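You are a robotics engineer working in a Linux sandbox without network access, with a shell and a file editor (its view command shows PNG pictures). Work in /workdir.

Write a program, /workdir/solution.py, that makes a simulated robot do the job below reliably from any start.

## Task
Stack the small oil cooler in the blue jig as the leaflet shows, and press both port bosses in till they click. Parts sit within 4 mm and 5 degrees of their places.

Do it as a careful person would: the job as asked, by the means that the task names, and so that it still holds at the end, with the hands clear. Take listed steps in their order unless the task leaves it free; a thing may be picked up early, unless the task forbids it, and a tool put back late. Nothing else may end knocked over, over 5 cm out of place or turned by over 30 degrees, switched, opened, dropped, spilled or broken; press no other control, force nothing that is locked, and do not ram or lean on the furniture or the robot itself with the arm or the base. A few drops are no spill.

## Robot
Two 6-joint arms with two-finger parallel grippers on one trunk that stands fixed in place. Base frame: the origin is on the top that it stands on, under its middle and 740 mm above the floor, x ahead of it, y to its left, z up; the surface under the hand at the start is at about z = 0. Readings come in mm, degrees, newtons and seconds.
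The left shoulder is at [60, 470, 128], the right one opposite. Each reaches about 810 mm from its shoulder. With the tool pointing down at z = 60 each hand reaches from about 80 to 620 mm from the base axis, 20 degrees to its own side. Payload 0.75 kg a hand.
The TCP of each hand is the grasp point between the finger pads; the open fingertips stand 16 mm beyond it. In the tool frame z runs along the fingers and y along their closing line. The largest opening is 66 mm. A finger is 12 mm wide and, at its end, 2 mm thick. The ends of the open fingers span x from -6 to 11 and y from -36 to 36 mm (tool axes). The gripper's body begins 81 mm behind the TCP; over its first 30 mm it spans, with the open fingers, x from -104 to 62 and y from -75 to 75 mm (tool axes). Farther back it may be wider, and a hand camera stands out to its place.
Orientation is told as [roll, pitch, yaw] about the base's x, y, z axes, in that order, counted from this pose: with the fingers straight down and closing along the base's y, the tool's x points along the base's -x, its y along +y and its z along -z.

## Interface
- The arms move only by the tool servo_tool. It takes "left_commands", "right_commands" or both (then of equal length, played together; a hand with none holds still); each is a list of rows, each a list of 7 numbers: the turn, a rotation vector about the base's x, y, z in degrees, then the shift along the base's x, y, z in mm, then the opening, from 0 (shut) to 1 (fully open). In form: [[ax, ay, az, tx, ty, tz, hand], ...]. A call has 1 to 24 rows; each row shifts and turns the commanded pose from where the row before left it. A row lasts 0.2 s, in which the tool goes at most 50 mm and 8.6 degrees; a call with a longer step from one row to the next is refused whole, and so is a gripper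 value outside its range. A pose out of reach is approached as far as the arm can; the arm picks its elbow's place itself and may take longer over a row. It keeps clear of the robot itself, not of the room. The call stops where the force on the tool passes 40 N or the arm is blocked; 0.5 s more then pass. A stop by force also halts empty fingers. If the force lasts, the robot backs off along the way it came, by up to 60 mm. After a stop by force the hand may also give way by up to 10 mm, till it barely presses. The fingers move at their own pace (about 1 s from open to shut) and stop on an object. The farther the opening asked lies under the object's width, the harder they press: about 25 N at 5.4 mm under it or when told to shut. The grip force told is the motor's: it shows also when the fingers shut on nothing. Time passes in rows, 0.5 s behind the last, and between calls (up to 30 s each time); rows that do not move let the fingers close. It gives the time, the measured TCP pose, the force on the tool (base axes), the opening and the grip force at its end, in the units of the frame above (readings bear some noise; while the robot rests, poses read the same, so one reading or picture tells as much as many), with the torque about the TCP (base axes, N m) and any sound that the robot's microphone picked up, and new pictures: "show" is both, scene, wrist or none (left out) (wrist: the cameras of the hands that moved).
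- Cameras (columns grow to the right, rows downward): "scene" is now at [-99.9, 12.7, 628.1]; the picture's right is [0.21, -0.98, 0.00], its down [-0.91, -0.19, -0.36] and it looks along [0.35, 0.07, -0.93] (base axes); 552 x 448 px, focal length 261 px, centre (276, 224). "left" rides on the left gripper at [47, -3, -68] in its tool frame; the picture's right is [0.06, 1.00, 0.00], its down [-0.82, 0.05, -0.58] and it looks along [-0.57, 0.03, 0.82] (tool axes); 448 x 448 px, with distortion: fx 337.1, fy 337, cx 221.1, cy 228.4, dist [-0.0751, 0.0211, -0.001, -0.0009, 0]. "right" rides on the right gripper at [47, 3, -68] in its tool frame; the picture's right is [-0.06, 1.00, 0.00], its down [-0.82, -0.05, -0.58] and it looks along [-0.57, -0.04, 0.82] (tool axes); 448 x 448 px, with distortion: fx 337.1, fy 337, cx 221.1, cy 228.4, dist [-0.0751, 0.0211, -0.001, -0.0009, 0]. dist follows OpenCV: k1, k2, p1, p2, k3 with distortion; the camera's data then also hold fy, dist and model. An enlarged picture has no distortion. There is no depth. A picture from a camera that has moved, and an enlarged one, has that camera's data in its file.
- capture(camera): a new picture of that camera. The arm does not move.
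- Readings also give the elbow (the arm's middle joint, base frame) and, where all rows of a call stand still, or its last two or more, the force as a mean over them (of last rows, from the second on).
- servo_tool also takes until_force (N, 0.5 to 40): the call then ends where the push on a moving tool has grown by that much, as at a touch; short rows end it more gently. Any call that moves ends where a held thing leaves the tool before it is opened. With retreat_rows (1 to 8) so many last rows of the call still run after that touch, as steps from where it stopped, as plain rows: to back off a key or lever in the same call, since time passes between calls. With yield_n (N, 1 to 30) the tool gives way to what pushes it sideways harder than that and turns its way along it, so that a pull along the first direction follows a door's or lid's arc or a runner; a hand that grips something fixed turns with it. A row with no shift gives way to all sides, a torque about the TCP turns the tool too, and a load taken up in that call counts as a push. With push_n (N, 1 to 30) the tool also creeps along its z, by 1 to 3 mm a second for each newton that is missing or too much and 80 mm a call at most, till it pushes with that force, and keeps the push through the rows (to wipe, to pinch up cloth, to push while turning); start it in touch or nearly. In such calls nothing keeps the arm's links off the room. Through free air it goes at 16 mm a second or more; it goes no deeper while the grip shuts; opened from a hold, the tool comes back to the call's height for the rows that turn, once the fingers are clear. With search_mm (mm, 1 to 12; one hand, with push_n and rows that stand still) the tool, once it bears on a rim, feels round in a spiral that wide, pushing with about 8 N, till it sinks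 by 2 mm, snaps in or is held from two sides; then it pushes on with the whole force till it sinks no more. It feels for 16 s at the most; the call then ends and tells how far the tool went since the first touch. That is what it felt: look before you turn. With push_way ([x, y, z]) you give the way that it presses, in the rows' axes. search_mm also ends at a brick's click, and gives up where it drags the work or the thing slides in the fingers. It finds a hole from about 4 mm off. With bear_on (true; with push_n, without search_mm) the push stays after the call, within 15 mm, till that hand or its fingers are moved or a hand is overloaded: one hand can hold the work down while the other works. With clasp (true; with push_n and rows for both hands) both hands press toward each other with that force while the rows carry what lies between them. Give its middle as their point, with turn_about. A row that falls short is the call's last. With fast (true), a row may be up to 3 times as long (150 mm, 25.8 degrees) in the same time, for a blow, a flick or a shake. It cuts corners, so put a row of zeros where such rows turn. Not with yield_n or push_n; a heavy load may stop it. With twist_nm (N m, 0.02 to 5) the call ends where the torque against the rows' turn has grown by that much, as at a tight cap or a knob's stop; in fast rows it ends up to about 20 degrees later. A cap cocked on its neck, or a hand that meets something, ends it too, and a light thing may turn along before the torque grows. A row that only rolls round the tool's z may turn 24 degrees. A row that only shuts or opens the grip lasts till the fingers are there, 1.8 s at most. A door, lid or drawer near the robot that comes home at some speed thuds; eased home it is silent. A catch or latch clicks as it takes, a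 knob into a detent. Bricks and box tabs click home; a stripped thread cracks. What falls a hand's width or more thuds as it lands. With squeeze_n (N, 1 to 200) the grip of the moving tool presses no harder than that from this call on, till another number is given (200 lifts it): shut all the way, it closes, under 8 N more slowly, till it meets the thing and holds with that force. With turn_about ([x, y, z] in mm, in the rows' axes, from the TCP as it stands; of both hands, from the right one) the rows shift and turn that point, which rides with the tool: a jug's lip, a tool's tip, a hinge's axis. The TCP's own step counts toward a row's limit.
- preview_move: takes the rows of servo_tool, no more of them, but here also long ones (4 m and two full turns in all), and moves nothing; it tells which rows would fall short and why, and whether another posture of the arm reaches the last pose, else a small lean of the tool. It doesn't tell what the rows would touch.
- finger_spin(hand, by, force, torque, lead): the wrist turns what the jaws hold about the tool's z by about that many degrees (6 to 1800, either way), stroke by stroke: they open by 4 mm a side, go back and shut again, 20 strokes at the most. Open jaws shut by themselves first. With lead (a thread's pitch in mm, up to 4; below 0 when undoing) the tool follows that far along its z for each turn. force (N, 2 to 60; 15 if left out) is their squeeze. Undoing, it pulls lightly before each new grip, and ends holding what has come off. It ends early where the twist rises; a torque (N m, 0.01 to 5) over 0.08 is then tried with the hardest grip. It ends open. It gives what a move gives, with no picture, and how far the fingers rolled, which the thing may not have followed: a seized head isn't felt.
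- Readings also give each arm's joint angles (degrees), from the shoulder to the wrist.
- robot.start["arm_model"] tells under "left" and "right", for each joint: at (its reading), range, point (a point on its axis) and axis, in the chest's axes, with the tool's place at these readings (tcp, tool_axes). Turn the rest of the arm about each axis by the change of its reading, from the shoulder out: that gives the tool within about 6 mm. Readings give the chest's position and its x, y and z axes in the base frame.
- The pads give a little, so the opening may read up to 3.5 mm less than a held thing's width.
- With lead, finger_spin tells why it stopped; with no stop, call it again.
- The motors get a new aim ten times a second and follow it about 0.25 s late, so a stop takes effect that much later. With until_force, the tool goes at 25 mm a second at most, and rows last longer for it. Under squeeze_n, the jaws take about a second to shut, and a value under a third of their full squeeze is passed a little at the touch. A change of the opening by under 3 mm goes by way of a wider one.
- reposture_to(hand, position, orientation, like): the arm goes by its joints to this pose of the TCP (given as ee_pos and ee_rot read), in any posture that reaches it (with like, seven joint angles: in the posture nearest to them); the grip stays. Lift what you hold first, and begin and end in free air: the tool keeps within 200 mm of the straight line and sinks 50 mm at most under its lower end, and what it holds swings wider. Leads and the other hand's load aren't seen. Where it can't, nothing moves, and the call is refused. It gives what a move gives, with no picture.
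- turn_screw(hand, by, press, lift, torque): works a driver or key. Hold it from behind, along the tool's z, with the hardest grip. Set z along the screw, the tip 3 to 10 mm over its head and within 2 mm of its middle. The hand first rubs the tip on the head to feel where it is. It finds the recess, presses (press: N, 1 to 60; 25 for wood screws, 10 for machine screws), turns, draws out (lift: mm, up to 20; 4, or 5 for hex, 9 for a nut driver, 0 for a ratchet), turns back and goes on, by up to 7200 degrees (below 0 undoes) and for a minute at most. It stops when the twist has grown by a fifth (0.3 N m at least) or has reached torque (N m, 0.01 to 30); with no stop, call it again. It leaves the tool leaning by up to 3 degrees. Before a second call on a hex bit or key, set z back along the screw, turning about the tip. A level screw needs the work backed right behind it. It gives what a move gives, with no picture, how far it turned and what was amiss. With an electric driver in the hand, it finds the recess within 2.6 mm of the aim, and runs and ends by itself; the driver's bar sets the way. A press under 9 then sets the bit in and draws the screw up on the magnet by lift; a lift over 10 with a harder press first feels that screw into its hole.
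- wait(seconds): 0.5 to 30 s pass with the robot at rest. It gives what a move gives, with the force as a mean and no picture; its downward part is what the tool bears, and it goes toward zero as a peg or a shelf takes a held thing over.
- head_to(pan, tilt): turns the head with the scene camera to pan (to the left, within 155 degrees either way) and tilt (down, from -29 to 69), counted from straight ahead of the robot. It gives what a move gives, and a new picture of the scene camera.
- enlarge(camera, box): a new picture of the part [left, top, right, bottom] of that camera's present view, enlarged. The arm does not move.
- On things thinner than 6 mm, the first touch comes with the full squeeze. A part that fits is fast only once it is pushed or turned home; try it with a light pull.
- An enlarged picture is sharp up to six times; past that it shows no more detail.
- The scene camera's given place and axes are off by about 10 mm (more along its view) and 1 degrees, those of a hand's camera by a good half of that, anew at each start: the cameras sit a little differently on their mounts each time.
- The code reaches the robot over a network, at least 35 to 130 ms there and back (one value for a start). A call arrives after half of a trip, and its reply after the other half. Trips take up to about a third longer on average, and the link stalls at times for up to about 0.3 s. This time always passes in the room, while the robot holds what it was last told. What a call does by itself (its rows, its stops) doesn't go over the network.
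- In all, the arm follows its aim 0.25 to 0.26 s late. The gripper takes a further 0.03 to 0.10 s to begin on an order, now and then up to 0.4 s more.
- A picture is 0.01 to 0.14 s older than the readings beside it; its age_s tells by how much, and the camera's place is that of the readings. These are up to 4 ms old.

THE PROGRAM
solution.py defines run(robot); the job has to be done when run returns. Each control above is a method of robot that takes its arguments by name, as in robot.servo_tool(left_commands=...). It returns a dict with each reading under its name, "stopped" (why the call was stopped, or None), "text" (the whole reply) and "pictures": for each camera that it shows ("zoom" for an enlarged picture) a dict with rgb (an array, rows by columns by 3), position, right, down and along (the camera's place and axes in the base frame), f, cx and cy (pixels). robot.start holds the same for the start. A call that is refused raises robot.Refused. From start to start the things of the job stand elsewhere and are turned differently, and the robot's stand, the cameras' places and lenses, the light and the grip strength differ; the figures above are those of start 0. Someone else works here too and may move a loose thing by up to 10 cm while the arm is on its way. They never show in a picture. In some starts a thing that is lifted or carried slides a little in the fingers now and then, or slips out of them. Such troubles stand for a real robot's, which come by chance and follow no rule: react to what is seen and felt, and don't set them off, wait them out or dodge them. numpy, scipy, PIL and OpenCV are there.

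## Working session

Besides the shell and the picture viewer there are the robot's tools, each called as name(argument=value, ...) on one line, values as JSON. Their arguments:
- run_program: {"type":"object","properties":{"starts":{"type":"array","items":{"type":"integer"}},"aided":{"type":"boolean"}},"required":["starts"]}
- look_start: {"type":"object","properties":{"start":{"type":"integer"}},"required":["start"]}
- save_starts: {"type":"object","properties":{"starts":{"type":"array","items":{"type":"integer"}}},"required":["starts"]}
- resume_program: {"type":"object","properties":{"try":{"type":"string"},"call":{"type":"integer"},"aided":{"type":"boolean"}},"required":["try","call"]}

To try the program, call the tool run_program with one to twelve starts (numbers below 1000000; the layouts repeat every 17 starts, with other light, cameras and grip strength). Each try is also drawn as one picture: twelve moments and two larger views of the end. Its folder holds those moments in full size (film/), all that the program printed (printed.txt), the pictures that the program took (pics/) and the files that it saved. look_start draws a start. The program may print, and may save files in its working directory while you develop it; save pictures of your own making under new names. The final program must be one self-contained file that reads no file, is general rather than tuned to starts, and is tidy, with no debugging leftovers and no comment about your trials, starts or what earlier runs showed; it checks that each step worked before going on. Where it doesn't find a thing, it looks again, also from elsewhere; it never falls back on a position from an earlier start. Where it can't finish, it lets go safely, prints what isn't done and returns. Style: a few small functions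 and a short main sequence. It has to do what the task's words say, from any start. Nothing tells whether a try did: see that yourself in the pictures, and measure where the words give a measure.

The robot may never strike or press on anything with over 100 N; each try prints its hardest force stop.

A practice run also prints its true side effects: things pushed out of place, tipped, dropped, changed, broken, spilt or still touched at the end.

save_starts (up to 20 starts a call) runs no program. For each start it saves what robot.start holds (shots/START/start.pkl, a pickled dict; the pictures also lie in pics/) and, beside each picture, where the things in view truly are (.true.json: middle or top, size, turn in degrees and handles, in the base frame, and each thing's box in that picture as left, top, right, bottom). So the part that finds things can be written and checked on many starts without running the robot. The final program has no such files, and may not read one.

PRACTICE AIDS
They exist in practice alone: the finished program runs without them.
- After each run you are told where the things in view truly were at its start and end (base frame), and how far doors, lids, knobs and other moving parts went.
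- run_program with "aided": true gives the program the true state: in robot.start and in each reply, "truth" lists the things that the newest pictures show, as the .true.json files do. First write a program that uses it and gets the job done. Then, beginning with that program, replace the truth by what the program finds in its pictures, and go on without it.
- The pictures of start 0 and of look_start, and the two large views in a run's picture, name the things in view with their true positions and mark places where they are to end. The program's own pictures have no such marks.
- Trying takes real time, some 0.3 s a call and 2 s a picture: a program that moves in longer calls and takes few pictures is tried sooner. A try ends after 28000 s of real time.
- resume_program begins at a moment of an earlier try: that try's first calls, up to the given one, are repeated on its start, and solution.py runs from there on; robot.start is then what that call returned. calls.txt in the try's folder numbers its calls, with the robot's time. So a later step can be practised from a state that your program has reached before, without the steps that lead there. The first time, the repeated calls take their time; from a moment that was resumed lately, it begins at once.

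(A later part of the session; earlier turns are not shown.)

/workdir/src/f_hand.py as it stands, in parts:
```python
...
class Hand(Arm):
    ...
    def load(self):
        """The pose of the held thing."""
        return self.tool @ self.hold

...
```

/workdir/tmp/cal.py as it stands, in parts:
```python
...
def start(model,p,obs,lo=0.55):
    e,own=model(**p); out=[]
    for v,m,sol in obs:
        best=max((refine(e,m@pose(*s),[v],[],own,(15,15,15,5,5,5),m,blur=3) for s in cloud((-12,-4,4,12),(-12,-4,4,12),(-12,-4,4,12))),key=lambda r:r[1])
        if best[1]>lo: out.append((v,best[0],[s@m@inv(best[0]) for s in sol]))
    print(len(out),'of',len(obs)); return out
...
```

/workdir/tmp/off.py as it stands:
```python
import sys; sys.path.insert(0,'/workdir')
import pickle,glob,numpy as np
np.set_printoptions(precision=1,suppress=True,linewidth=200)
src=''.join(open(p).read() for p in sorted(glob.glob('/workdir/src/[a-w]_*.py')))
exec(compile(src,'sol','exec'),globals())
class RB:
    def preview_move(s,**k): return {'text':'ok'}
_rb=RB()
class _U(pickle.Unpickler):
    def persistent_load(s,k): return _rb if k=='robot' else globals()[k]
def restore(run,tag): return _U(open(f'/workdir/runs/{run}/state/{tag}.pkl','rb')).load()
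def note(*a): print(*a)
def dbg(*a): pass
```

```bash
cd /workdir; for s in 16 13; do echo; echo START $s; awk '/== boss/{p=1} p' runs/028_start$s/log.txt | cut -c1-190 | grep -v '^[0-9]* scan' | head -75; done
```

```text
START 16
625 == boss 2 left 20.0 [ 0.  0. 17.] 0 200 177.9997649551996
631   fit201 visit 0.87 [-2.   0.7  8.7 -0.3  0.2 -0. ] 
635   fit202 fit_group 0.75 [ 2.1 -2.7 -7.6  0.2 -0.2 -0. ] [1.1 0.3 1.3 0.9 0.9 2. ]
638 gripped t 920.7 gap 25.7 F [-1.0, -0.4, 1.5] fix [ 11.6 -13.2  -3.4] [0.3 1.3 2.5] 
639 lifted t 923.4 gap 25.7 F [1.3, -0.9, -2.1] fix [ 11.6 -13.2  -3.4] [0.3 1.3 2.5] 
640   fit203 see_held 0.83 [ 0.6 -0.1 -1.6  0.1 -0.2  0. ] [1.  0.3 0.7 0.9 1.4 1. ]
643   fit204 see_held 0.8 [ 0.2 -0.  -0.2  0.  -0.  -0. ] [0.7 0.2 0.5 0.5 0.9 0.5]
649   fit205 see_held 0.82 [ 0.2 -0.  -0.1  0.  -0.1 -0. ] [0.7 0.2 0.5 0.5 0.9 0.5]
649   fit206 fit_group 0.85 [-0.4  0.5 -0.9  0.   0.   0.1] [1.  0.7 1.4 1.2 1.2 1.1]
649 first t 935.7 gap 25.7 F [1.1, -0.2, 1.4] err [20.8 -0.1  1.9  0.2  0.3 -0.1] fix [ 12.6 -14.   -1.6] [0.5 1.3 2.5] 
655   fit207 see_held 0.8 [ 0.1 -0.  -0.1  0.  -0.  -0. ] [0.7 0.2 0.5 0.5 0.9 0.5]
655   fit208 fit_group 0.78 [0.2 0.2 0.3 0.  0.  0. ] [0.7 0.4 0.7 0.4 0.4 0.4]
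655 hover t 942.1 gap 25.7 F [1.2, -3.6, 0.6] err [-0.  -0.2 -1.2 -0.  -0.1 -0.1] fix [ 12.4 -13.9  -2. ] [0.5 1.3 2.4] 
656 lowered 7.5 t 943.8 gap 25.7 F [-0.6, 5.8, -1.6] err [-0.4 -0.5  7.  -0.   0.1 -0.2] fix [ 12.4 -13.9  -2. ] [0.5 1.3 2.4] 
660 lowered 0 t 949.5 gap 25.7 F [-1.3, 2.3, 0.3] err [ 0.8 -1.5  6.8 -0.5 -1.  -0.1] fix [ 12.4 -13.9  -2. ] [0.5 1.3 2.4] 
661 lowered -5 t 951.3 gap 25.6 F [-0.2, -1.1, 6.6] err [ 1.2 -1.5  3.9 -0.5 -1.1 -0.1] fix [ 12.4 -13.9  -2. ] [0.5 1.3 2.4] 
662 lowered -9 t 953.1 gap 25.2 F [-0.4, -3.0, 11.9] err [ 1.9 -1.7  3.  -0.6 -1.6 -0.2] fix [ 12.4 -13.9  -2. ] [0.5 1.3 2.4] 
663 lowered -13 t 955.1 gap 25.2 F [-0.8, 0.1, 11.1] err [ 2.5 -1.7  3.  -0.6 -2.1 -0.2] fix [ 12.4 -13.9  -2. ] [0.5 1.3 2.4] 
666   fit209 see_held 0.5 [ 1.   0.   1.   0.  -0.2  0. ] [0.7 0.3 0.5 0.5 1.  0.5]
666   fit210 see_held 0.84 [  0.3   0.1   0.4  -0.1 -13.6   0.6] [0.8 0.4 0.9 0.9 1.8 6.9]
666   fit211 fit_group 0.88 [ 1.1 -0.2 -0.3  0.   0.1  0. ] [0.7 0.8 1.6 1.2 1.1 1.1]
666 first t 957.2 gap 25.2 F [-0.3, 5.0, -1.9] err [ 25.4  -1.9   5.4  -0.6 -13.9   0.4] fix [ 12.2 -12.5  -2.1] [0.5 1.2 2.4] 
666 !! trouble the left arm does not reach
670 lowered 14 t 966.8 gap 25.2 F [-1.0, 0.2, -1.0] err [-3.6  3.9 16.4 -0.2 -0.2  0. ] fix [ 11.6 -13.2  -3.4] [0.3 1.3 2.5] 
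673 lowered 10 t 971.2 gap 25.2 F [-3.1, 2.9, -1.7] err [ 0.4  0.2 10.6 -0.1 -0.3 -0.1] fix [ 11.6 -13.2  -3.4] [0.3 1.3 2.5] 
674 lowered 7 t 972.6 gap 25.2 F [-0.6, 1.5, -0.9] err [ 0.   0.8  7.2  0.  -0.1 -0. ] fix [ 11.6 -13.2  -3.4] [0.3 1.3 2.5] 
675 lowered 4 t 974.1 gap 25.2 F [0.6, 0.1, 0.2] err [-1.5  1.1  4.2 -0.1  0.1  0. ] fix [ 11.6 -13.2  -3.4] [0.3 1.3 2.5] 
676 lowered 1 t 975.5 gap 25.2 F [1.4, -0.3, -0.3] err [ 0.9  0.4  1.8 -0.2 -0.2 -0.1] fix [ 11.6 -13.2  -3.4] [0.3 1.3 2.5] 
677 lowered -2 t 976.9 gap 25.2 F [0.4, -0.1, 1.1] err [-0.7  1.2 -1.7 -0.1 -0.1 -0.1] fix [ 11.6 -13.2  -3.4] [0.3 1.3 2.5] 
678 lowered -5 t 978.7 gap 25.2 F [-2.7, 2.8, 4.4] err [ 0.5 -0.3 -1.9 -0.4 -0.3 -0.1] fix [ 11.6 -13.2  -3.4] [0.3 1.3 2.5] 
685 recovered [array([ 23.4, 164.6,  -0. ]), array([362.5, 281.4,  -0. ])]
687 == boss 2 left 20.0 [ 0.  0. 17.] 0 200 177.9997649551996
691   fit212 visit 0.89 [-2.3  0.8 10.  -0.3  0.5 -0. ] 
695   fit213 fit_group 0.76 [ 1.3 -2.5 -8.3  0.1 -0.2 -0. ] [1.1 0.3 1.3 0.9 0.9 2. ]
698 gripped t 1008.8 gap 25.5 F [1.0, -0.3, 0.7] fix [ 10.7 -12.5  -3.6] [0.2 1.1 2.4] 
699 lifted t 1011.4 gap 25.5 F [0.8, -0.9, -1.9] fix [ 10.7 -12.5  -3.6] [0.2 1.1 2.4] 
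700   fit214 see_held 0.86 [ 0.5  0.5 -1.7 -0.1 -0.2 -0. ] [1.  0.2 0.7 0.9 1.4 1. ]
704   fit215 see_held 0.8 [ 0.2  0.  -0.2 -0.  -0.  -0. ] [0.7 0.2 0.5 0.5 0.9 0.5]
710   fit216 see_held 0.83 [ 0.1 -0.  -0.1 -0.  -0.  -0. ] [0.7 0.2 0.5 0.5 0.9 0.5]
710   fit217 fit_group 0.88 [ 0.3 -0.1 -0.4  0.   0.1  0. ] [1.  0.7 1.5 1.2 1.2 1.2]
710 first t 1024.5 gap 25.5 F [-0.9, 8.3, -3.7] err [21.6 -1.1  4.5 -0.2 -0.2  0.4] fix [ 12.2 -11.9  -1.7] [0.5 1.2 2.4] 
714   fit218 see_held 0.82 [ 0.1 -0.  -0.1 -0.  -0.  -0. ] [0.7 0.2 0.5 0.5 0.9 0.5]
714   fit219 fit_group 0.77 [ 0.3  0.2  0.4  0.  -0.   0. ] [0.7 0.4 0.7 0.4 0.4 0.4]
714 hover t 1028.4 gap 25.5 F [0.9, -6.3, 2.0] err [ 0.2 -0.6 -0.8 -0.4 -0.3 -0.2] fix [ 11.9 -11.7  -2.1] [0.5 1.2 2.4] 
715 lowered 7.5 t 1030.0 gap 25.5 F [-0.7, 6.3, -3.4] err [-1.7  0.5 10.   0.1  0.1 -0.1] fix [ 11.9 -11.7  -2.1] [0.5 1.2 2.4] 
719 lowered 0 t 1036.6 gap 25.5 F [0.7, -10.3, 8.0] err [ 1.  -0.8  6.5 -0.2 -0.8 -0.2] fix [ 11.9 -11.7  -2.1] [0.5 1.2 2.4] 
720 lowered -5 t 1038.6 gap 25.5 F [1.0, -7.5, 14.0] err [ 2.8 -1.1  6.  -0.4 -1.6  0.1] fix [ 11.9 -11.7  -2.1] [0.5 1.2 2.4] 
723   fit220 see_held 0.83 [ 0. -0. -0. -0. -0. -0.] [0.7 0.2 0.5 0.5 0.9 0.5]
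723   fit221 fit_group 0.87 [-0.1  0.1 -0.5  0.   0.   0.1] [1.  0.7 1.5 1.2 1.2 1.2]
723 first t 1040.6 gap 25.5 F [0.0, -2.0, 1.4] err [22.5 -1.5  1.9 -0.3 -0.1 -0.1] fix [ 11.9 -11.7  -1.7] [0.5 1.1 2.3] 
730   fit222 see_held 0.81 [ 0.1 -0.  -0.1 -0.  -0.  -0. ] [0.7 0.2 0.5 0.5 0.9 0.5]
730   fit223 fit_group 0.78 [ 0.1 -0.1  0.3 -0.  -0.   0. ] [0.7 0.4 0.7 0.4 0.4 0.4]
730 hover t 1048.7 gap 25.5 F [-0.6, 0.8, -1.9] err [ 0.3 -0.3 -0.3 -0.1 -0.3 -0.1] fix [ 12.  -11.5  -1.9] [0.6 1.1 2.2] 
731 lowered 7.5 t 1050.3 gap 25.5 F [-0.6, 7.0, -3.1] err [ 0.2  0.4  9.3 -0.1 -0.2  0.2] fix [ 12.  -11.5  -1.9] [0.6 1.1 2.2] 
735 lowered 0 t 1056.4 gap 25.5 F [1.7, -10.6, 5.0] err [ 1.1 -0.1  1.9  0.1 -0.6 -0.1] fix [ 12.  -11.5  -1.9] [0.6 1.1 2.2] 
736 !! heard: snap
736 lowered -5 t 1058.0 gap 25.5 F [-0.2, -4.7, 9.4] err [ 2.3 -1.   0.8 -0.1 -1.1 -0.2] fix [ 12.  -11.5  -1.9] [0.6 1.1 2.2] snap
741   fit224 shows 0.82 [2.  0.2 0.1 0.  0.1 0. ] [0.5 0.5 0.5 0.5 0.9 1. ]
741 boss 2 placed 1 [2.  0.2 0.1 0.  0.1 0. ]
741 checkpoint 19
743 == boss 1 left -0.0 [ 0.  0. 17.] 0 200 195.9997649551996
747   fit225 visit 0.89 [-3.6  0.1  7.7  0.6 -1.3  0. ] 
751   fit226 fit_group 0.82 [ 2.9  1.3 -5.3 -0.1  0.1 -0.1] [0.8 0.2 1.5 0.9 0.9 2. ]
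754 gripped t 1085.4 gap 25.8 F [-0.5, -3.0, 1.7] fix [ 12.2 -19.8  -4.3] [0.9 2.3 2.3] snap
755 lifted t 1088.0 gap 25.8 F [-0.2, -1.2, -2.0] fix [ 12.2 -19.8  -4.3] [0.9 2.3 2.3] snap
756   fit227 see_held 0.78 [ 0.7  0.4 -1.2 -0.1  0.3  0. ] [0.7 0.2 1.  0.9 1.6 1. ]
759   fit228 see_held 0.81 [ 0.1 -0.  -0.1 -0.   0.   0. ] [0.5 0.2 0.7 0.5 0.9 0.5]
764   fit229 see_held 0.79 [ 0.1 -0.  -0.1 -0.  -0.   0. ] [0.5 0.2 0.7 0.5 0.9 0.5]
764   fit230 fit_group 0.86 [ 0.2  0.2 -0.4  0.1 -0.2 -0.1] [0.5 0.4 1.1 1.2 1.1 0.4]
764 first t 1098.4 gap 25.8 F [-2.2, 9.5, -4.7] err [23.  -0.5  0.6 -0.2  0.1  0.4] fix [ 12.4 -12.1  -1.5] [0.7 1.3 2.4] snap
771   fit231 see_held 0.8 [ 0.  -0.  -0.1 -0.   0.   0. ] [0.5 0.2 0.7 0.5 0.9 0.5]
771   fit232 fit_group 0.57 [-0.   0.6 -0.1  0.  -0.   0. ] [1.  0.5 0.8 0.4 0.4 0.3]
771 hover t 1106.5 gap 25.8 F [1.7, -4.0, 1.6] err [-0.1 -0.6 -1.1  0.   0.4 -0. ] fix [ 11.8 -12.5  -1.4] [0.7 1.4 2.4] snap
772 lowered 7.5 t 1108.5 gap 25.8 F [-0.2, -0.1, -2.2] err [ 0.6 -0.   9.6  0.1 -0.4  0.1] fix [ 11.8 -12.5  -1.4] [0.7 1.4 2.4] 
776 !! heard: snap

START 13
666 == boss 2 left 20.0 [ 0.  0. 17.] 0 200 178.00015617249662
673   fit208 visit 0.91 [-5.3  5.4  9.2  0.4  0.   0. ] 
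677   fit209 fit_group 0.75 [ 3.4 -0.  -6.8 -0.  -0.   0. ] [1.  0.2 1.3 0.9 0.9 2. ]
681 gripped t 979.9 gap 25.3 F [-1.2, -2.7, 0.4] fix [20.5  8.6 -0.9] [2.6 1.7 1.6] 
682 !! stopped in row 10 (left hand): the held thing left the tool; the commanded pose is now the measured one
682 !! trouble the left arm did not get there: stopped in row 10 (left hand): the held thing left the tool; the commanded pose is now the measured one
751 !! trouble the boss 2 is nowhere to be seen
819 !! trouble the boss 2 is nowhere to be seen
887 !! trouble the boss 2 is nowhere to be seen
955 !! trouble the boss 2 is nowhere to be seen
962 cpu 156
```

```bash
cd /workdir; python3 - <<'EOF'
import pickle,numpy as np
for run,a,b in(('028_start1',860,872),('028_start13',679,690)):
    L=pickle.load(open(f'runs/{run}/log.pkl','rb'))
    for i in range(a,b):
        n,kw,r=L[i]
        print(i,n,r.get('time'),r.get('left_ee_pos'),r.get('left_finger_gap'),r.get('heard'),r.get('stopped'),len(kw.get('left_commands',[])))
        for t in r.get('truth',[]) or []:
            if 'boss' in str(t.get('name',t)): print('    ',t)
    print(np.round(L[a+4 if run=='028_start1' else a+3][1].get('left_commands',[]),1))
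EOF
ls runs/028_start1/pics | tail -70 | tr '\n' ' '
```

```text
860 servo_tool 1253.7 [94.2, 331.3, 29.4] 43.9 None None 7
861 servo_tool 1255.1 [95.3, 331.1, 29.4] 43.9 None None 4
862 servo_tool 1256.3 [95.7, 330.2, 29.9] 25.2 None None 1
863 servo_tool 1258.9 [94.9, 308.7, 30.0] 25.2 None None 9
864 servo_tool 1261.7 [95.3, 307.6, 94.3] 0.0 None stopped in row 10 (left hand): the held thing left the tool; the commanded pose is now the measured one 10
865 servo_tool 1263.3 [95.3, 307.7, 94.2] 65.8 None None 1
866 servo_tool 1266.0 [97.3, 302.0, 161.1] 65.8 None None 10
867 preview_move None None None None None 19
868 servo_tool 1271.8 [341.9, 444.1, 245.7] 65.8 None None 24
869 servo_tool 1272.6 [342.7, 445.5, 246.9] 65.8 None None 1
870 head_to 1273.7 [342.9, 445.6, 247.1] 65.8 None None 0
871 enlarge None None None None None 0
[[-1.7 -0.  -0.1 -0.1 -0.7  3.2  0. ]
 [ 0.  -0.1  0.1  0.2 -0.1  9.3  0. ]
 [ 0.  -0.1  0.1  0.2 -0.1  9.3  0. ]
 [ 0.  -0.1  0.1  0.1 -0.1  9.3  0. ]
 [ 0.  -0.1  0.1  0.2 -0.2 18.5  0. ]
 [ 0.  -0.1  0.1  0.2 -0.3 12.   0. ]
 [ 0.  -0.   0.   0.   0.1  4.7  0. ]
 [ 0.  -0.   0.   0.   0.   1.9  0. ]
 [ 0.   0.   0.   0.   0.   0.   0. ]
 [ 0.7  0.1  0.   0.   0.9 -2.5  0. ]]
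679 servo_tool 977.3 [-77.6, 114.0, 32.1] 43.8 None None 7
680 servo_tool 978.7 [-79.1, 112.8, 31.9] 43.8 None None 4
681 servo_tool 979.9 [-79.3, 112.6, 32.0] 25.3 None None 1
682 servo_tool 982.3 [-78.1, 110.5, 102.5] 0.1 None stopped in row 10 (left hand): the held thing left the tool; the commanded pose is now the measured one 10
683 servo_tool 983.8 [-78.1, 110.5, 102.4] 65.7 None None 1
684 servo_tool 986.4 [-78.7, 105.5, 172.1] 65.7 None None 10
685 preview_move None None None None None 17
686 servo_tool 992.1 [226.4, 249.6, 266.8] 65.7 None None 24
687 servo_tool 995.9 [309.3, 449.9, 262.0] 65.7 None None 16
688 head_to 997.0 [309.2, 449.9, 261.9] 65.7 None None 0
689 enlarge None None None None None 0
[[-1.3  0.7 -0.2 -2.2 -3.1 10.   0. ]
 [-0.1 -0.1  0.1  0.4  0.   9.6  0. ]
 [-0.1 -0.1  0.1  0.4  0.   9.6  0. ]
 [-0.1 -0.1  0.1  0.4  0.   9.5  0. ]
 [-0.1 -0.1  0.2  0.9  0.1 18.9  0. ]
 [-0.1 -0.1  0.1  0.5 -0.  12.2  0. ]
 [-0.  -0.   0.   0.2  0.1  4.7  0. ]
 [-0.  -0.   0.   0.1  0.1  1.9  0. ]
 [ 0.   0.   0.   0.   0.   0.   0. ]
 [ 0.7 -0.4 -0.   0.5  0.8 -6.1  0. ]]
856_left.json 856_left.png 857_zoom.json 857_zoom.png 862_left.json 862_left.png 863_zoom.json 863_zoom.png 871_left.json 871_left.png 872_zoom.json 872_zoom.png 876_left.json 876_left.png 877_zoom.json 877_zoom.png 886_left.json 886_left.png 887_zoom.json 887_zoom.png 894_left.json 894_left.png 895_zoom.json 895_zoom.png 905_zoom.json 905_zoom.png 911_left.json 911_left.png 915_zoom.json 915_zoom.png 928_scene.json 928_scene.png 929_zoom.json 929_zoom.png 930_zoom.json 930_zoom.png 935_left.json 935_left.png 939_left.json 939_left.png 943_left.json 943_left.png 947_left.json 947_left.png 951_left.json 951_left.png 955_left.json 955_left.png 962_right.json 962_right.png 966_right.json 966_right.png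 970_right.json 970_right.png 974_right.json 974_right.png 978_right.json 978_right.png 983_right.json 983_right.png 988_scene.json 988_scene.png 989_zoom.json 989_zoom.png 990_zoom.json 990_zoom.png 995_left.json 995_left.png 999_left.json 999_left.png 
```

```bash
cd /workdir; cat mont.py; ls runs/028_start13/pics | awk -F_ '$1>715 && $1<770' | grep png | tr '\n' ' '; tail -3 runs/028_start13/calls.txt; python3 - <<'EOF'
import pickle,numpy as np
L=pickle.load(open(f'runs/028_start13/log.pkl','rb'))
for i in (673,677,688,689,690): print(i,L[i][0],L[i][2].get('truth'))
EOF
```

```text
import sys,cv2,numpy as np,os
def mont(files,out,cols=3,scale=1.0,label=True):
    ims=[]
    for f in files:
        im=cv2.imread(f) if isinstance(f,str) else f
        im=cv2.resize(im,None,fx=scale,fy=scale,interpolation=cv2.INTER_CUBIC if scale>1 else cv2.INTER_AREA)
        if label and isinstance(f,str): cv2.putText(im,os.path.basename(f)[:-4],(4,16),0,0.5,(0,255,255),1)
        ims.append(im)
    h=max(i.shape[0] for i in ims); w=max(i.shape[1] for i in ims)
    ims=[cv2.copyMakeBorder(i,0,h-i.shape[0],0,w-i.shape[1],0) for i in ims]
    while len(ims)%cols: ims.append(ims[0]*0)
    cv2.imwrite(out,np.vstack([np.hstack(ims[i:i+cols]) for i in range(0,len(ims),cols)]))
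if __name__=='__main__':
    mont(sys.argv[4:],sys.argv[1],int(sys.argv[2]),float(sys.argv[3]))
727_left.png 731_zoom.png 742_scene.png 743_zoom.png 744_zoom.png 749_left.png 753_left.png 757_left.png 764_right.png 960 1403.0 s head_to
961 1403.0 s enlarge
962 1403.1 s enlarge
673 capture [{'name': 'lower tank', 'centre': [120.0, -50.0, 25.0], 'size': [160.0, 54.0, 30.0], 'yaw': -90.0, 'tilt': 0, 'foot_top_z': [10.0, 40.0]}, {'name': 'flat tube', 'centre': [120.0, -79.0, 76.0], 'size': [8.0, 36.0, 116.0], 'yaw': -90.0, 'tilt': 0, 'foot_top_z': [18.0, 134.0]}, {'name': 'flat tube', 'centre': [120.0, -60.0, 76.0], 'size': [8.0, 36.0, 116.0], 'yaw': -90.0, 'tilt': 0, 'foot_top_z': [18.0, 134.0]}, {'name': 'flat tube', 'centre': [120.0, -3.0, 76.0], 'size': [8.0, 36.0, 116.0], 'yaw': -90.0, 'tilt': 0, 'foot_top_z': [18.0, 134.0]}, {'name': 'flat tube', 'centre': [120.0, -22.0, 76.0], 'size': [8.0, 36.0, 116.0], 'yaw': -90.0, 'tilt': 0, 'foot_top_z': [18.0, 134.0]}, {'name': 'flat tube', 'centre': [120.0, -41.0, 76.0], 'size': [8.0, 36.0, 116.0], 'yaw': -90.0, 'tilt': 0, 'foot_top_z': [18.0, 134.0]}, {'name': 'flat tube', 'centre': [120.0, -98.0, 76.0], 'size': [8.0, 36.0, 116.0], 'yaw': -90.0, 'tilt': 0, 'foot_top_z': [18.0, 134.0]}, {'name': 'side plate', 'centre': [120.0, 14.0, 76.0], 'size': [4.0, 36.0, 116.0], 'yaw': -90.0, 'tilt': 0, 'foot_top_z': [18.0, 134.0]}, {'name': 'side plate', 'centre': [120.0, -115.0, 76.0], 'size': [4.0, 36.0, 116.0], 'yaw': -90.0, 'tilt': 0, 'foot_top_z': [18.0, 134.0]}, {'name': 'fin strip', 'centre': [120.0, 7.0, 80.0], 'size': [10.0, 36.0, 80.0], 'yaw': -90.0, 'tilt': 0, 'foot_top_z': [40.0, 120.0]}, {'name': 'fin strip', 'centre': [120.0, -12.0, 80.0], 'size': [10.0, 36.0, 80.0], 'yaw': -90.0, 'tilt': 0, 'foot_top_z': [40.0, 120.0]}, {'name':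 'fin strip', 'centre': [121.0, -31.0, 80.0], 'size': [10.0, 36.0, 80.0], 'yaw': -90.0, 'tilt': 0, 'foot_top_z': [40.0, 120.0]}, {'name': 'fin strip', 'centre': [120.0, -50.0, 80.0], 'size': [10.0, 36.0, 80.0], 'yaw': -90.0, 'tilt': 0, 'foot_top_z': [40.0, 120.0]}, {'name': 'fin strip', 'centre': [120.0, -69.0, 80.0], 'size': [10.0, 36.0, 80.0], 'yaw': -90.0, 'tilt': 0, 'foot_top_z': [40.0, 120.0]}, {'name': 'fin strip', 'centre': [120.0, -88.0, 80.0], 'size': [10.0, 36.0, 80.0], 'yaw': -90.0, 'tilt': 0, 'foot_top_z': [40.0, 120.0]}, {'name': 'fin strip', 'centre': [118.0, -107.0, 80.0], 'size': [10.0, 36.0, 80.0], 'yaw': -90.0, 'tilt': 0, 'foot_top_z': [40.0, 120.0]}]
677 enlarge [{'name': 'lower tank', 'centre': [120.0, -50.0, 25.0], 'size': [160.0, 54.0, 30.0], 'yaw': -90.0, 'tilt': 0, 'foot_top_z': [10.0, 40.0]}, {'name': 'flat tube', 'centre': [120.0, -79.0, 76.0], 'size': [8.0, 36.0, 116.0], 'yaw': -90.0, 'tilt': 0, 'foot_top_z': [18.0, 134.0]}, {'name': 'flat tube', 'centre': [120.0, -60.0, 76.0], 'size': [8.0, 36.0, 116.0], 'yaw': -90.0, 'tilt': 0, 'foot_top_z': [18.0, 134.0]}, {'name': 'flat tube', 'centre': [120.0, -3.0, 76.0], 'size': [8.0, 36.0, 116.0], 'yaw': -90.0, 'tilt': 0, 'foot_top_z': [18.0, 134.0]}, {'name': 'flat tube', 'centre': [120.0, -22.0, 76.0], 'size': [8.0, 36.0, 116.0], 'yaw': -90.0, 'tilt': 0, 'foot_top_z': [18.0, 134.0]}, {'name': 'flat tube', 'centre': [120.0, -41.0, 76.0], 'size': [8.0, 36.0, 116.0], 'yaw': -90.0, 'tilt': 0, 'foot_top_z': [18.0, 134.0]}, {'name': 'flat tube', 'centre': [120.0, -98.0, 76.0], 'size': [8.0, 36.0, 116.0], 'yaw': -90.0, 'tilt': 0, 'foot_top_z': [18.0, 134.0]}, {'name': 'side plate', 'centre': [120.0, 14.0, 76.0], 'size': [4.0, 36.0, 116.0], 'yaw': -90.0, 'tilt': 0, 'foot_top_z': [18.0, 134.0]}, {'name': 'side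 plate', 'centre': [120.0, -115.0, 76.0], 'size': [4.0, 36.0, 116.0], 'yaw': -90.0, 'tilt': 0, 'foot_top_z': [18.0, 134.0]}, {'name': 'fin strip', 'centre': [120.0, 7.0, 80.0], 'size': [10.0, 36.0, 80.0], 'yaw': -90.0, 'tilt': 0, 'foot_top_z': [40.0, 120.0]}, {'name': 'fin strip', 'centre': [120.0, -12.0, 80.0], 'size': [10.0, 36.0, 80.0], 'yaw': -90.0, 'tilt': 0, 'foot_top_z': [40.0, 120.0]}, {'name': 'fin strip', 'centre': [121.0, -31.0, 80.0], 'size': [10.0, 36.0, 80.0], 'yaw': -90.0, 'tilt': 0, 'foot_top_z': [40.0, 120.0]}, {'name': 'fin strip', 'centre': [120.0, -50.0, 80.0], 'size': [10.0, 36.0, 80.0], 'yaw': -90.0, 'tilt': 0, 'foot_top_z': [40.0, 120.0]}, {'name': 'fin strip', 'centre': [120.0, -69.0, 80.0], 'size': [10.0, 36.0, 80.0], 'yaw': -90.0, 'tilt': 0, 'foot_top_z': [40.0, 120.0]}, {'name': 'fin strip', 'centre': [120.0, -88.0, 80.0], 'size': [10.0, 36.0, 80.0], 'yaw': -90.0, 'tilt': 0, 'foot_top_z': [40.0, 120.0]}, {'name': 'fin strip', 'centre': [118.0, -107.0, 80.0], 'size': [10.0, 36.0, 80.0], 'yaw': -90.0, 'tilt': 0, 'foot_top_z': [40.0, 120.0]}]
688 head_to [{'name': 'lower tank', 'centre': [120.0, -50.0, 25.0], 'size': [160.0, 54.0, 30.0], 'yaw': -90.0, 'tilt': 0, 'foot_top_z': [10.0, 40.0]}, {'name': 'flat tube', 'centre': [120.0, -79.0, 76.0], 'size': [8.0, 36.0, 116.0], 'yaw': -90.0, 'tilt': 0, 'foot_top_z': [18.0, 134.0]}, {'name': 'flat tube', 'centre': [120.0, -60.0, 76.0], 'size': [8.0, 36.0, 116.0], 'yaw': -90.0, 'tilt': 0, 'foot_top_z': [18.0, 134.0]}, {'name': 'flat tube', 'centre': [120.0, -3.0, 76.0], 'size': [8.0, 36.0, 116.0], 'yaw': -90.0, 'tilt': 0, 'foot_top_z': [18.0, 134.0]}, {'name': 'flat tube', 'centre': [120.0, -22.0, 76.0], 'size': [8.0, 36.0, 116.0], 'yaw': -90.0, 'tilt': 0, 'foot_top_z': [18.0, 134.0]}, {'name': 'flat tube',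 'centre': [120.0, -41.0, 76.0], 'size': [8.0, 36.0, 116.0], 'yaw': -90.0, 'tilt': 0, 'foot_top_z': [18.0, 134.0]}, {'name': 'flat tube', 'centre': [120.0, -98.0, 76.0], 'size': [8.0, 36.0, 116.0], 'yaw': -90.0, 'tilt': 0, 'foot_top_z': [18.0, 134.0]}, {'name': 'side plate', 'centre': [120.0, 14.0, 76.0], 'size': [4.0, 36.0, 116.0], 'yaw': -90.0, 'tilt': 0, 'foot_top_z': [18.0, 134.0]}, {'name': 'side plate', 'centre': [120.0, -115.0, 76.0], 'size': [4.0, 36.0, 116.0], 'yaw': -90.0, 'tilt': 0, 'foot_top_z': [18.0, 134.0]}, {'name': 'fin strip', 'centre': [120.0, 7.0, 80.0], 'size': [10.0, 36.0, 80.0], 'yaw': -90.0, 'tilt': 0, 'foot_top_z': [40.0, 120.0]}, {'name': 'fin strip', 'centre': [120.0, -12.0, 80.0], 'size': [10.0, 36.0, 80.0], 'yaw': -90.0, 'tilt': 0, 'foot_top_z': [40.0, 120.0]}, {'name': 'fin strip', 'centre': [121.0, -31.0, 80.0], 'size': [10.0, 36.0, 80.0], 'yaw': -90.0, 'tilt': 0, 'foot_top_z': [40.0, 120.0]}, {'name': 'fin strip', 'centre': [120.0, -50.0, 80.0], 'size': [10.0, 36.0, 80.0], 'yaw': -90.0, 'tilt': 0, 'foot_top_z': [40.0, 120.0]}, {'name': 'fin strip', 'centre': [120.0, -69.0, 80.0], 'size': [10.0, 36.0, 80.0], 'yaw': -90.0, 'tilt': 0, 'foot_top_z': [40.0, 120.0]}, {'name': 'fin strip', 'centre': [120.0, -88.0, 80.0], 'size': [10.0, 36.0, 80.0], 'yaw': -90.0, 'tilt': 0, 'foot_top_z': [40.0, 120.0]}, {'name': 'fin strip', 'centre': [118.0, -107.0, 80.0], 'size': [10.0, 36.0, 80.0], 'yaw': -90.0, 'tilt': 0, 'foot_top_z': [40.0, 120.0]}]
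689 enlarge [{'name': 'lower tank', 'centre': [120.0, -50.0, 25.0], 'size': [160.0, 54.0, 30.0], 'yaw': -90.0, 'tilt': 0, 'foot_top_z': [10.0, 40.0]}, {'name': 'flat tube', 'centre': [120.0, -79.0, 76.0], 'size': [8.0, 36.0, 116.0], 'yaw': -90.0, 'tilt': 0, 'foot_top_z': [18.0, 134.0]}, {'name': 'flat tube', 'centre': [120.0, -60.0, 76.0], 'size': [8.0, 36.0, 116.0], 'yaw': -90.0, 'tilt': 0, 'foot_top_z': [18.0, 134.0]}, {'name': 'flat tube', 'centre': [120.0, -3.0, 76.0], 'size': [8.0, 36.0, 116.0], 'yaw': -90.0, 'tilt': 0, 'foot_top_z': [18.0, 134.0]}, {'name': 'flat tube', 'centre': [120.0, -22.0, 76.0], 'size': [8.0, 36.0, 116.0], 'yaw': -90.0, 'tilt': 0, 'foot_top_z': [18.0, 134.0]}, {'name': 'flat tube', 'centre': [120.0, -41.0, 76.0], 'size': [8.0, 36.0, 116.0], 'yaw': -90.0, 'tilt': 0, 'foot_top_z': [18.0, 134.0]}, {'name': 'flat tube', 'centre': [120.0, -98.0, 76.0], 'size': [8.0, 36.0, 116.0], 'yaw': -90.0, 'tilt': 0, 'foot_top_z': [18.0, 134.0]}, {'name': 'side plate', 'centre': [120.0, 14.0, 76.0], 'size': [4.0, 36.0, 116.0], 'yaw': -90.0, 'tilt': 0, 'foot_top_z': [18.0, 134.0]}, {'name': 'side plate', 'centre': [120.0, -115.0, 76.0], 'size': [4.0, 36.0, 116.0], 'yaw': -90.0, 'tilt': 0, 'foot_top_z': [18.0, 134.0]}, {'name': 'fin strip', 'centre': [120.0, 7.0, 80.0], 'size': [10.0, 36.0, 80.0], 'yaw': -90.0, 'tilt': 0, 'foot_top_z': [40.0, 120.0]}, {'name': 'fin strip', 'centre': [120.0, -12.0, 80.0], 'size': [10.0, 36.0, 80.0], 'yaw': -90.0, 'tilt': 0, 'foot_top_z': [40.0, 120.0]}, {'name': 'fin strip', 'centre': [121.0, -31.0, 80.0], 'size': [10.0, 36.0, 80.0], 'yaw': -90.0, 'tilt': 0, 'foot_top_z': [40.0, 120.0]}, {'name': 'fin strip', 'centre': [120.0, -50.0, 80.0], 'size': [10.0, 36.0, 80.0], 'yaw': -90.0, 'tilt': 0, 'foot_top_z': [40.0, 120.0]}, {'name':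 'fin strip', 'centre': [120.0, -69.0, 80.0], 'size': [10.0, 36.0, 80.0], 'yaw': -90.0, 'tilt': 0, 'foot_top_z': [40.0, 120.0]}, {'name': 'fin strip', 'centre': [120.0, -88.0, 80.0], 'size': [10.0, 36.0, 80.0], 'yaw': -90.0, 'tilt': 0, 'foot_top_z': [40.0, 120.0]}, {'name': 'fin strip', 'centre': [118.0, -107.0, 80.0], 'size': [10.0, 36.0, 80.0], 'yaw': -90.0, 'tilt': 0, 'foot_top_z': [40.0, 120.0]}]
690 enlarge [{'name': 'lower tank', 'centre': [120.0, -50.0, 25.0], 'size': [160.0, 54.0, 30.0], 'yaw': -90.0, 'tilt': 0, 'foot_top_z': [10.0, 40.0]}, {'name': 'flat tube', 'centre': [120.0, -79.0, 76.0], 'size': [8.0, 36.0, 116.0], 'yaw': -90.0, 'tilt': 0, 'foot_top_z': [18.0, 134.0]}, {'name': 'flat tube', 'centre': [120.0, -60.0, 76.0], 'size': [8.0, 36.0, 116.0], 'yaw': -90.0, 'tilt': 0, 'foot_top_z': [18.0, 134.0]}, {'name': 'flat tube', 'centre': [120.0, -3.0, 76.0], 'size': [8.0, 36.0, 116.0], 'yaw': -90.0, 'tilt': 0, 'foot_top_z': [18.0, 134.0]}, {'name': 'flat tube', 'centre': [120.0, -22.0, 76.0], 'size': [8.0, 36.0, 116.0], 'yaw': -90.0, 'tilt': 0, 'foot_top_z': [18.0, 134.0]}, {'name': 'flat tube', 'centre': [120.0, -41.0, 76.0], 'size': [8.0, 36.0, 116.0], 'yaw': -90.0, 'tilt': 0, 'foot_top_z': [18.0, 134.0]}, {'name': 'flat tube', 'centre': [120.0, -98.0, 76.0], 'size': [8.0, 36.0, 116.0], 'yaw': -90.0, 'tilt': 0, 'foot_top_z': [18.0, 134.0]}, {'name': 'side plate', 'centre': [120.0, 14.0, 76.0], 'size': [4.0, 36.0, 116.0], 'yaw': -90.0, 'tilt': 0, 'foot_top_z': [18.0, 134.0]}, {'name': 'side plate', 'centre': [120.0, -115.0, 76.0], 'size': [4.0, 36.0, 116.0], 'yaw': -90.0, 'tilt': 0, 'foot_top_z': [18.0, 134.0]}, {'name': 'fin strip', 'centre': [120.0, 7.0, 80.0], 'size': [10.0, 36.0, 80.0], 'yaw': -90.0, 'tilt': 0, 'foot_top_z': [40.0, 120.0]}, {'name': 'fin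 strip', 'centre': [120.0, -12.0, 80.0], 'size': [10.0, 36.0, 80.0], 'yaw': -90.0, 'tilt': 0, 'foot_top_z': [40.0, 120.0]}, {'name': 'fin strip', 'centre': [121.0, -31.0, 80.0], 'size': [10.0, 36.0, 80.0], 'yaw': -90.0, 'tilt': 0, 'foot_top_z': [40.0, 120.0]}, {'name': 'fin strip', 'centre': [120.0, -50.0, 80.0], 'size': [10.0, 36.0, 80.0], 'yaw': -90.0, 'tilt': 0, 'foot_top_z': [40.0, 120.0]}, {'name': 'fin strip', 'centre': [120.0, -69.0, 80.0], 'size': [10.0, 36.0, 80.0], 'yaw': -90.0, 'tilt': 0, 'foot_top_z': [40.0, 120.0]}, {'name': 'fin strip', 'centre': [120.0, -88.0, 80.0], 'size': [10.0, 36.0, 80.0], 'yaw': -90.0, 'tilt': 0, 'foot_top_z': [40.0, 120.0]}, {'name': 'fin strip', 'centre': [118.0, -107.0, 80.0], 'size': [10.0, 36.0, 80.0], 'yaw': -90.0, 'tilt': 0, 'foot_top_z': [40.0, 120.0]}]
```

```bash
cd /workdir; python3 mont.py tmp/a.png 2 1.2 runs/028_start13/pics/743_zoom.png runs/028_start13/pics/749_left.png runs/028_start1/pics/929_zoom.png runs/028_start1/pics/935_left.png
```

```text
(no output)
```

View /workdir/tmp/a.png

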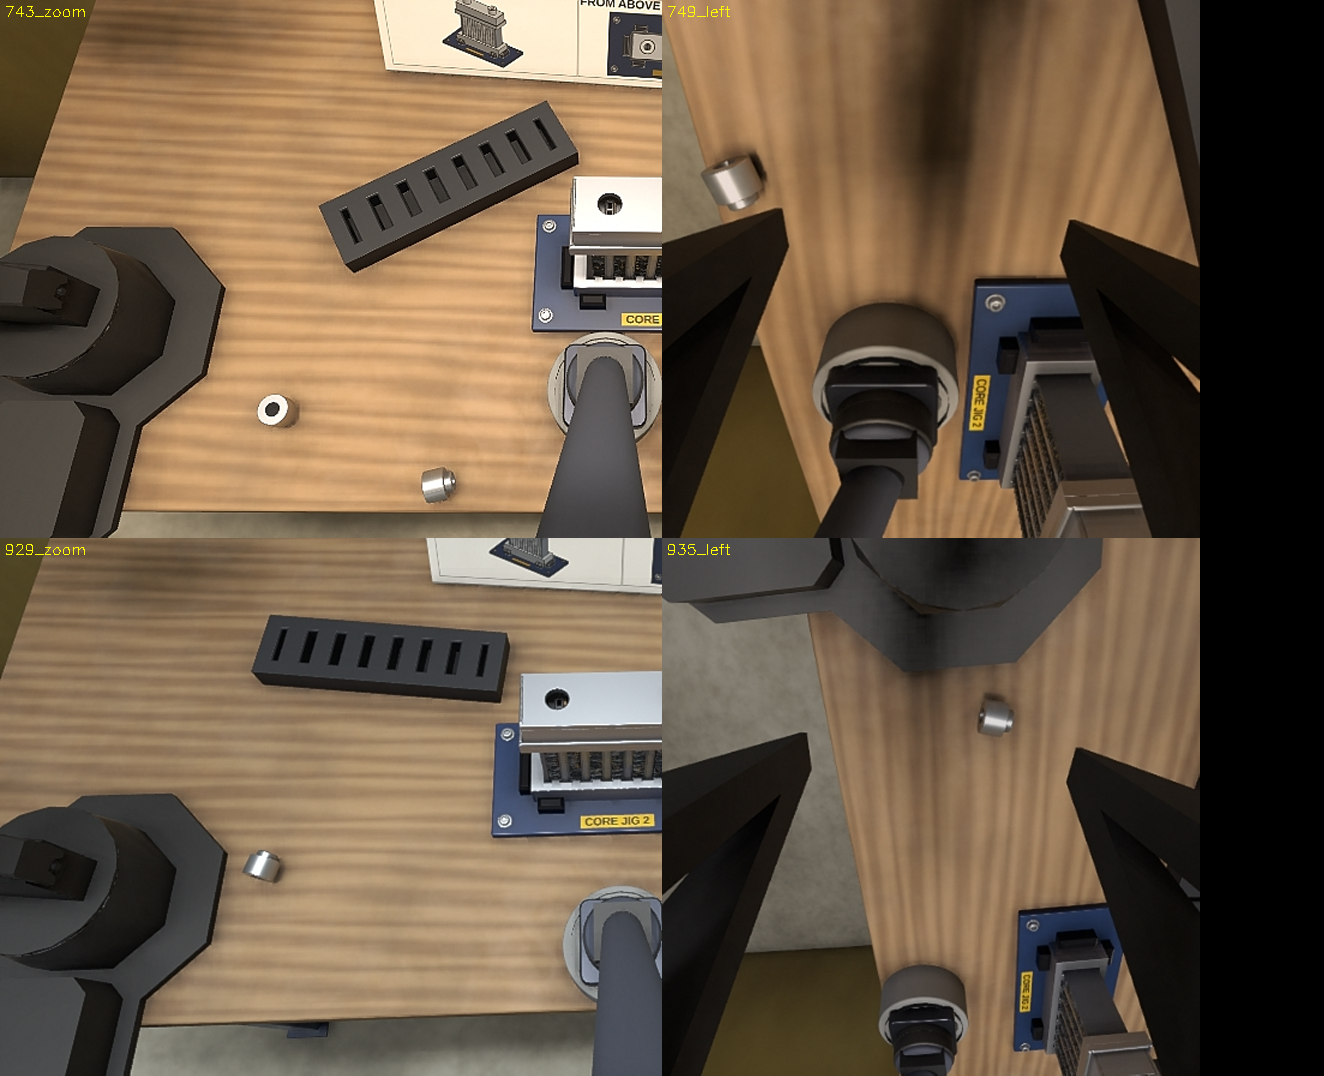

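```bash
cd /workdir; cut -c1-260 tmp/lay.py; cat tmp/mc.py; cat fits.py; python3 - <<'EOF'
import pickle,glob
s=pickle.load(open(glob.glob('/workdir/shots/*/start.pkl')[0],'rb'))
print(s['arm_model']['left']['range'])
EOF
```

```text
exec(open('/workdir/tmp/off.py').read())
SV=pickle.load(open('/workdir/tmp/sv.pkl','rb'))
def layout(n):
    st=pickle.load(open(f'/workdir/shots/{n}/start.pkl','rb'))
    rb=RB(); rb.start=st
    b=Bench(rb); hands=[Hand(rb,s,b.wall) for s in('left','right')]
    r=SV[n]
    for t,k in ((b.jig,'jig'),(b.tank,'tank'),(b.header,'head'),(b.cover,'cover'),(b.bosses[0],'b1'),(b.bosses[1],'b2'),(b.racks[0],'rack'),(b.racks[1],'fins')): t.lay(level(r[k]))
    j=b.jig.pose; b.leaflet.lay(level(j)@pose(0,LEAFY.get(n,315)))
    b.wall.lay(pose(330,j[1,3]-636-50))
    return b,hands
LEAFY={}
if __name__=='__main__' and 'show' in sys.argv:
  for n in range(17):
    b,h=layout(n)
    print(n,*[f"{t.name.split()[0]}({t.pose[0,3]:.0f},{t.pose[1,3]:.0f},{yaw_of(t.pose):.0f})" for t in [b.jig,*b.loose,*b.racks]])
  for run in ('017_start8','017_start2','017_start14','017_start15'):
    b,h=restore(run,0); print(run,twist(inv(b.jig.pose)@b.leaflet.pose),twist(b.leaflet.pose))
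exec(open('/workdir/tmp/lay.py').read())
import time
SV[5]['fins']=pose(275,-296,0,rz=110)
rng=np.random.default_rng(int(sys.argv[1])); N=int(sys.argv[2]); bad=[]; tot=0
def rim(t):
    if t.shape is BOSS: return apply(t.pose,circle(0,0,5,13.2)[:,:3])
    return apply(t.pose,rectangle(0,0,5,*t.shape.size[:2],step=8,trim=0)[:,:3])
for n in [int(a) for a in sys.argv[3:]]:
    b,hands=layout(n)
    for step in steps(b):
        things=[t for t in step.things if t.rack is not b.jig]; seat=step.support.pose@step.seat; t=things[0]
        if not t.rack:
            old=t.pose; k=0
            for _ in range(200):
                a=rng.uniform(0,6.283); r=rng.uniform(45,100); t.lay(pose(r*np.cos(a),r*np.sin(a))@old@pose(rz=rng.uniform(-10,10))); p=rim(t)
                if clearance(p,b.solids(t))<8 or np.linalg.norm(p[:,None,:2]-BASES,axis=2).min()<62 or np.linalg.norm(p[:,:2],axis=1).min()<55 or p[:,0].min()<b.jig.pose[0,3]-280: continue
                tot+=1; k+=1
                if not choose(b,hands,[t],seat,step.entry):
                    bad.append((n,t.name,t.pose)); print(n,t.name,twist(t.pose)[[0,1,5]],'things',clearance(p,b.solids(t)).round(),'base',np.linalg.norm(p[:,None,:2]-BASES,axis=2).min().round(),'trunk',np.linalg.norm(p[:,:2],axis=1).min().round(),flush=True)
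                if k==N: break
            t.lay(old)
        t.lay(seat,b.jig)
print(len(bad),'of',tot); pickle.dump(bad,open(f'/workdir/tmp/mc{sys.argv[1]}.pkl','wb'))
import sys
from dev import *
globals().update(load('a_geom','b_vision'))
from mont import mont
def getfit(run,n):
    d=pickle.load(open(glob.glob(f'runs/{run}*/fits/{n:03d}.pkl')[0] if '/' not in run else f'{run}/fits/{n:03d}.pkl','rb'))
    v=View(dict(rgb=cv2.imdecode(d['png'],1),f=d['focal'][0],fy=d['focal'][1],cx=d['centre'][0]+.5,cy=d['centre'][1]+.5,dist=d['dist']),d['camera']); d['view']=v; d['solids']=list(np.float64(d['solids'])); return d
def show(d,s=1.0,m=None,edges=None,raw=False):
    m=d['m'] if m is None else m; v=d['view']; e=d['edges'] if edges is None else edges
    im=draw(v,moved(m,e)[:0 if raw else None],d['solids']+[x@inv(m) for x in d['own']],s)
    return im
if __name__=='__main__':
    raw='raw' in sys.argv; a=[x for x in sys.argv[1:] if x!='raw']; run='runs/'+a[0]; cols=int(a[1]); s=float(a[2]); ims=[]
    for n in a[3:]:
        if ':' in n: run,n=n.split(':'); run='runs/'+run
        for k in range(int(n.split('-')[0]),int(n.split('-')[-1])+1):
            d=getfit(run,k); im=show(d,s,raw=raw); cv2.putText(im,f"{k} {d['who']} {d['share']:.2f}",(4,16),0,.5,(0,255,255),1); ims.append(im)
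    mont(ims,'tmp/a.png',cols)
[[-175.0, 175.0], [-104.0, 70.0], [0.0, 0.0], [2.0, 178.0], [-175.0, 175.0], [-105.0, 126.0], [-175.0, 175.0]]
```

```bash
cd /workdir; cat tmp/off.py | cut -c1-240; cat dev.py | cut -c1-200
```

```text
import sys; sys.path.insert(0,'/workdir')
import pickle,glob,numpy as np
np.set_printoptions(precision=1,suppress=True,linewidth=200)
src=''.join(open(p).read() for p in sorted(glob.glob('/workdir/src/[a-w]_*.py')))
exec(compile(src,'sol','exec'),globals())
class RB:
    def preview_move(s,**k): return {'text':'ok'}
_rb=RB()
class _U(pickle.Unpickler):
    def persistent_load(s,k): return _rb if k=='robot' else globals()[k]
def restore(run,tag): return _U(open(f'/workdir/runs/{run}/state/{tag}.pkl','rb')).load()
def note(*a): print(*a)
def dbg(*a): pass
import json,glob,os,pickle,numpy as np,cv2
np.set_printoptions(precision=2,suppress=True,linewidth=200)
def loadpic(f):
    d=json.load(open(f[:-4]+'.json')); d['rgb']=cv2.imread(f)[:,:,::-1].copy(); d['file']=f; return d
def pics(run): return sorted(glob.glob(run+'/pics/*.png'))
def load(*names):
    g={}
    for n in names: exec(compile(open(f'/workdir/src/{n}.py').read(),f'/workdir/src/{n}.py','exec'),g)
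    return {k:v for k,v in g.items() if not k.startswith('__')}
def draw(view,edges,solids=(),s=2,col=(0,255,0),im=None):
    if im is None: im=cv2.resize(view.rgb[:,:,::-1],None,fx=s,fy=s,interpolation=cv2.INTER_CUBIC)
    e,p,n=view.sight(edges,solids)
    for u in p: cv2.circle(im,tuple(np.int32(((u+.5)*s-.5)*16)),12,col,-1,cv2.LINE_AA,4)
    return im
def rectify(view,m,z,hx,hy,s=6):
    X,Y=np.meshgrid(-hx+np.arange(2*hx*s)/s,hy-np.arange(2*hy*s)/s)
    P=np.stack([X,Y,X*0+z],-1)@m[:3,:3].T+m[:3,3]
    u=view.project(P).astype('f4'); im=cv2.remap(view.rgb[:,:,::-1],u,None,cv2.INTER_CUBIC)
    for k in range(-hx//10*10,hx,10):
        cv2.line(im,((k+hx)*s,0),((k+hx)*s,8),(0,255,0)); cv2.putText(im,str(k),((k+hx)*s-8,20),0,.35,(0,255,0))
    for k in range(-hy//10*10,hy,10):
        cv2.line(im,(0,(hy-k)*s),(8,(hy-k)*s),(0,255,0)); cv2.putText(im,str(k),(10,(hy-k)*s+4),0,.35,(0,255,0))
    return im
def pnp(view,P,U):
    K=np.array([[view.focal[0],0,view.centre[0]],[0,view.focal[1],view.centre[1]],[0,0,1]])
    ok,r,t=cv2.solvePnP(np.float64(P),np.float64(U),K,view.dist,flags=cv2.SOLVEPNP_SQPNP)
    m=np.eye(4); m[:3,:3]=cv2.Rodrigues(r)[0]; m[:3,3]=t.ravel(); return view.camera@m
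```

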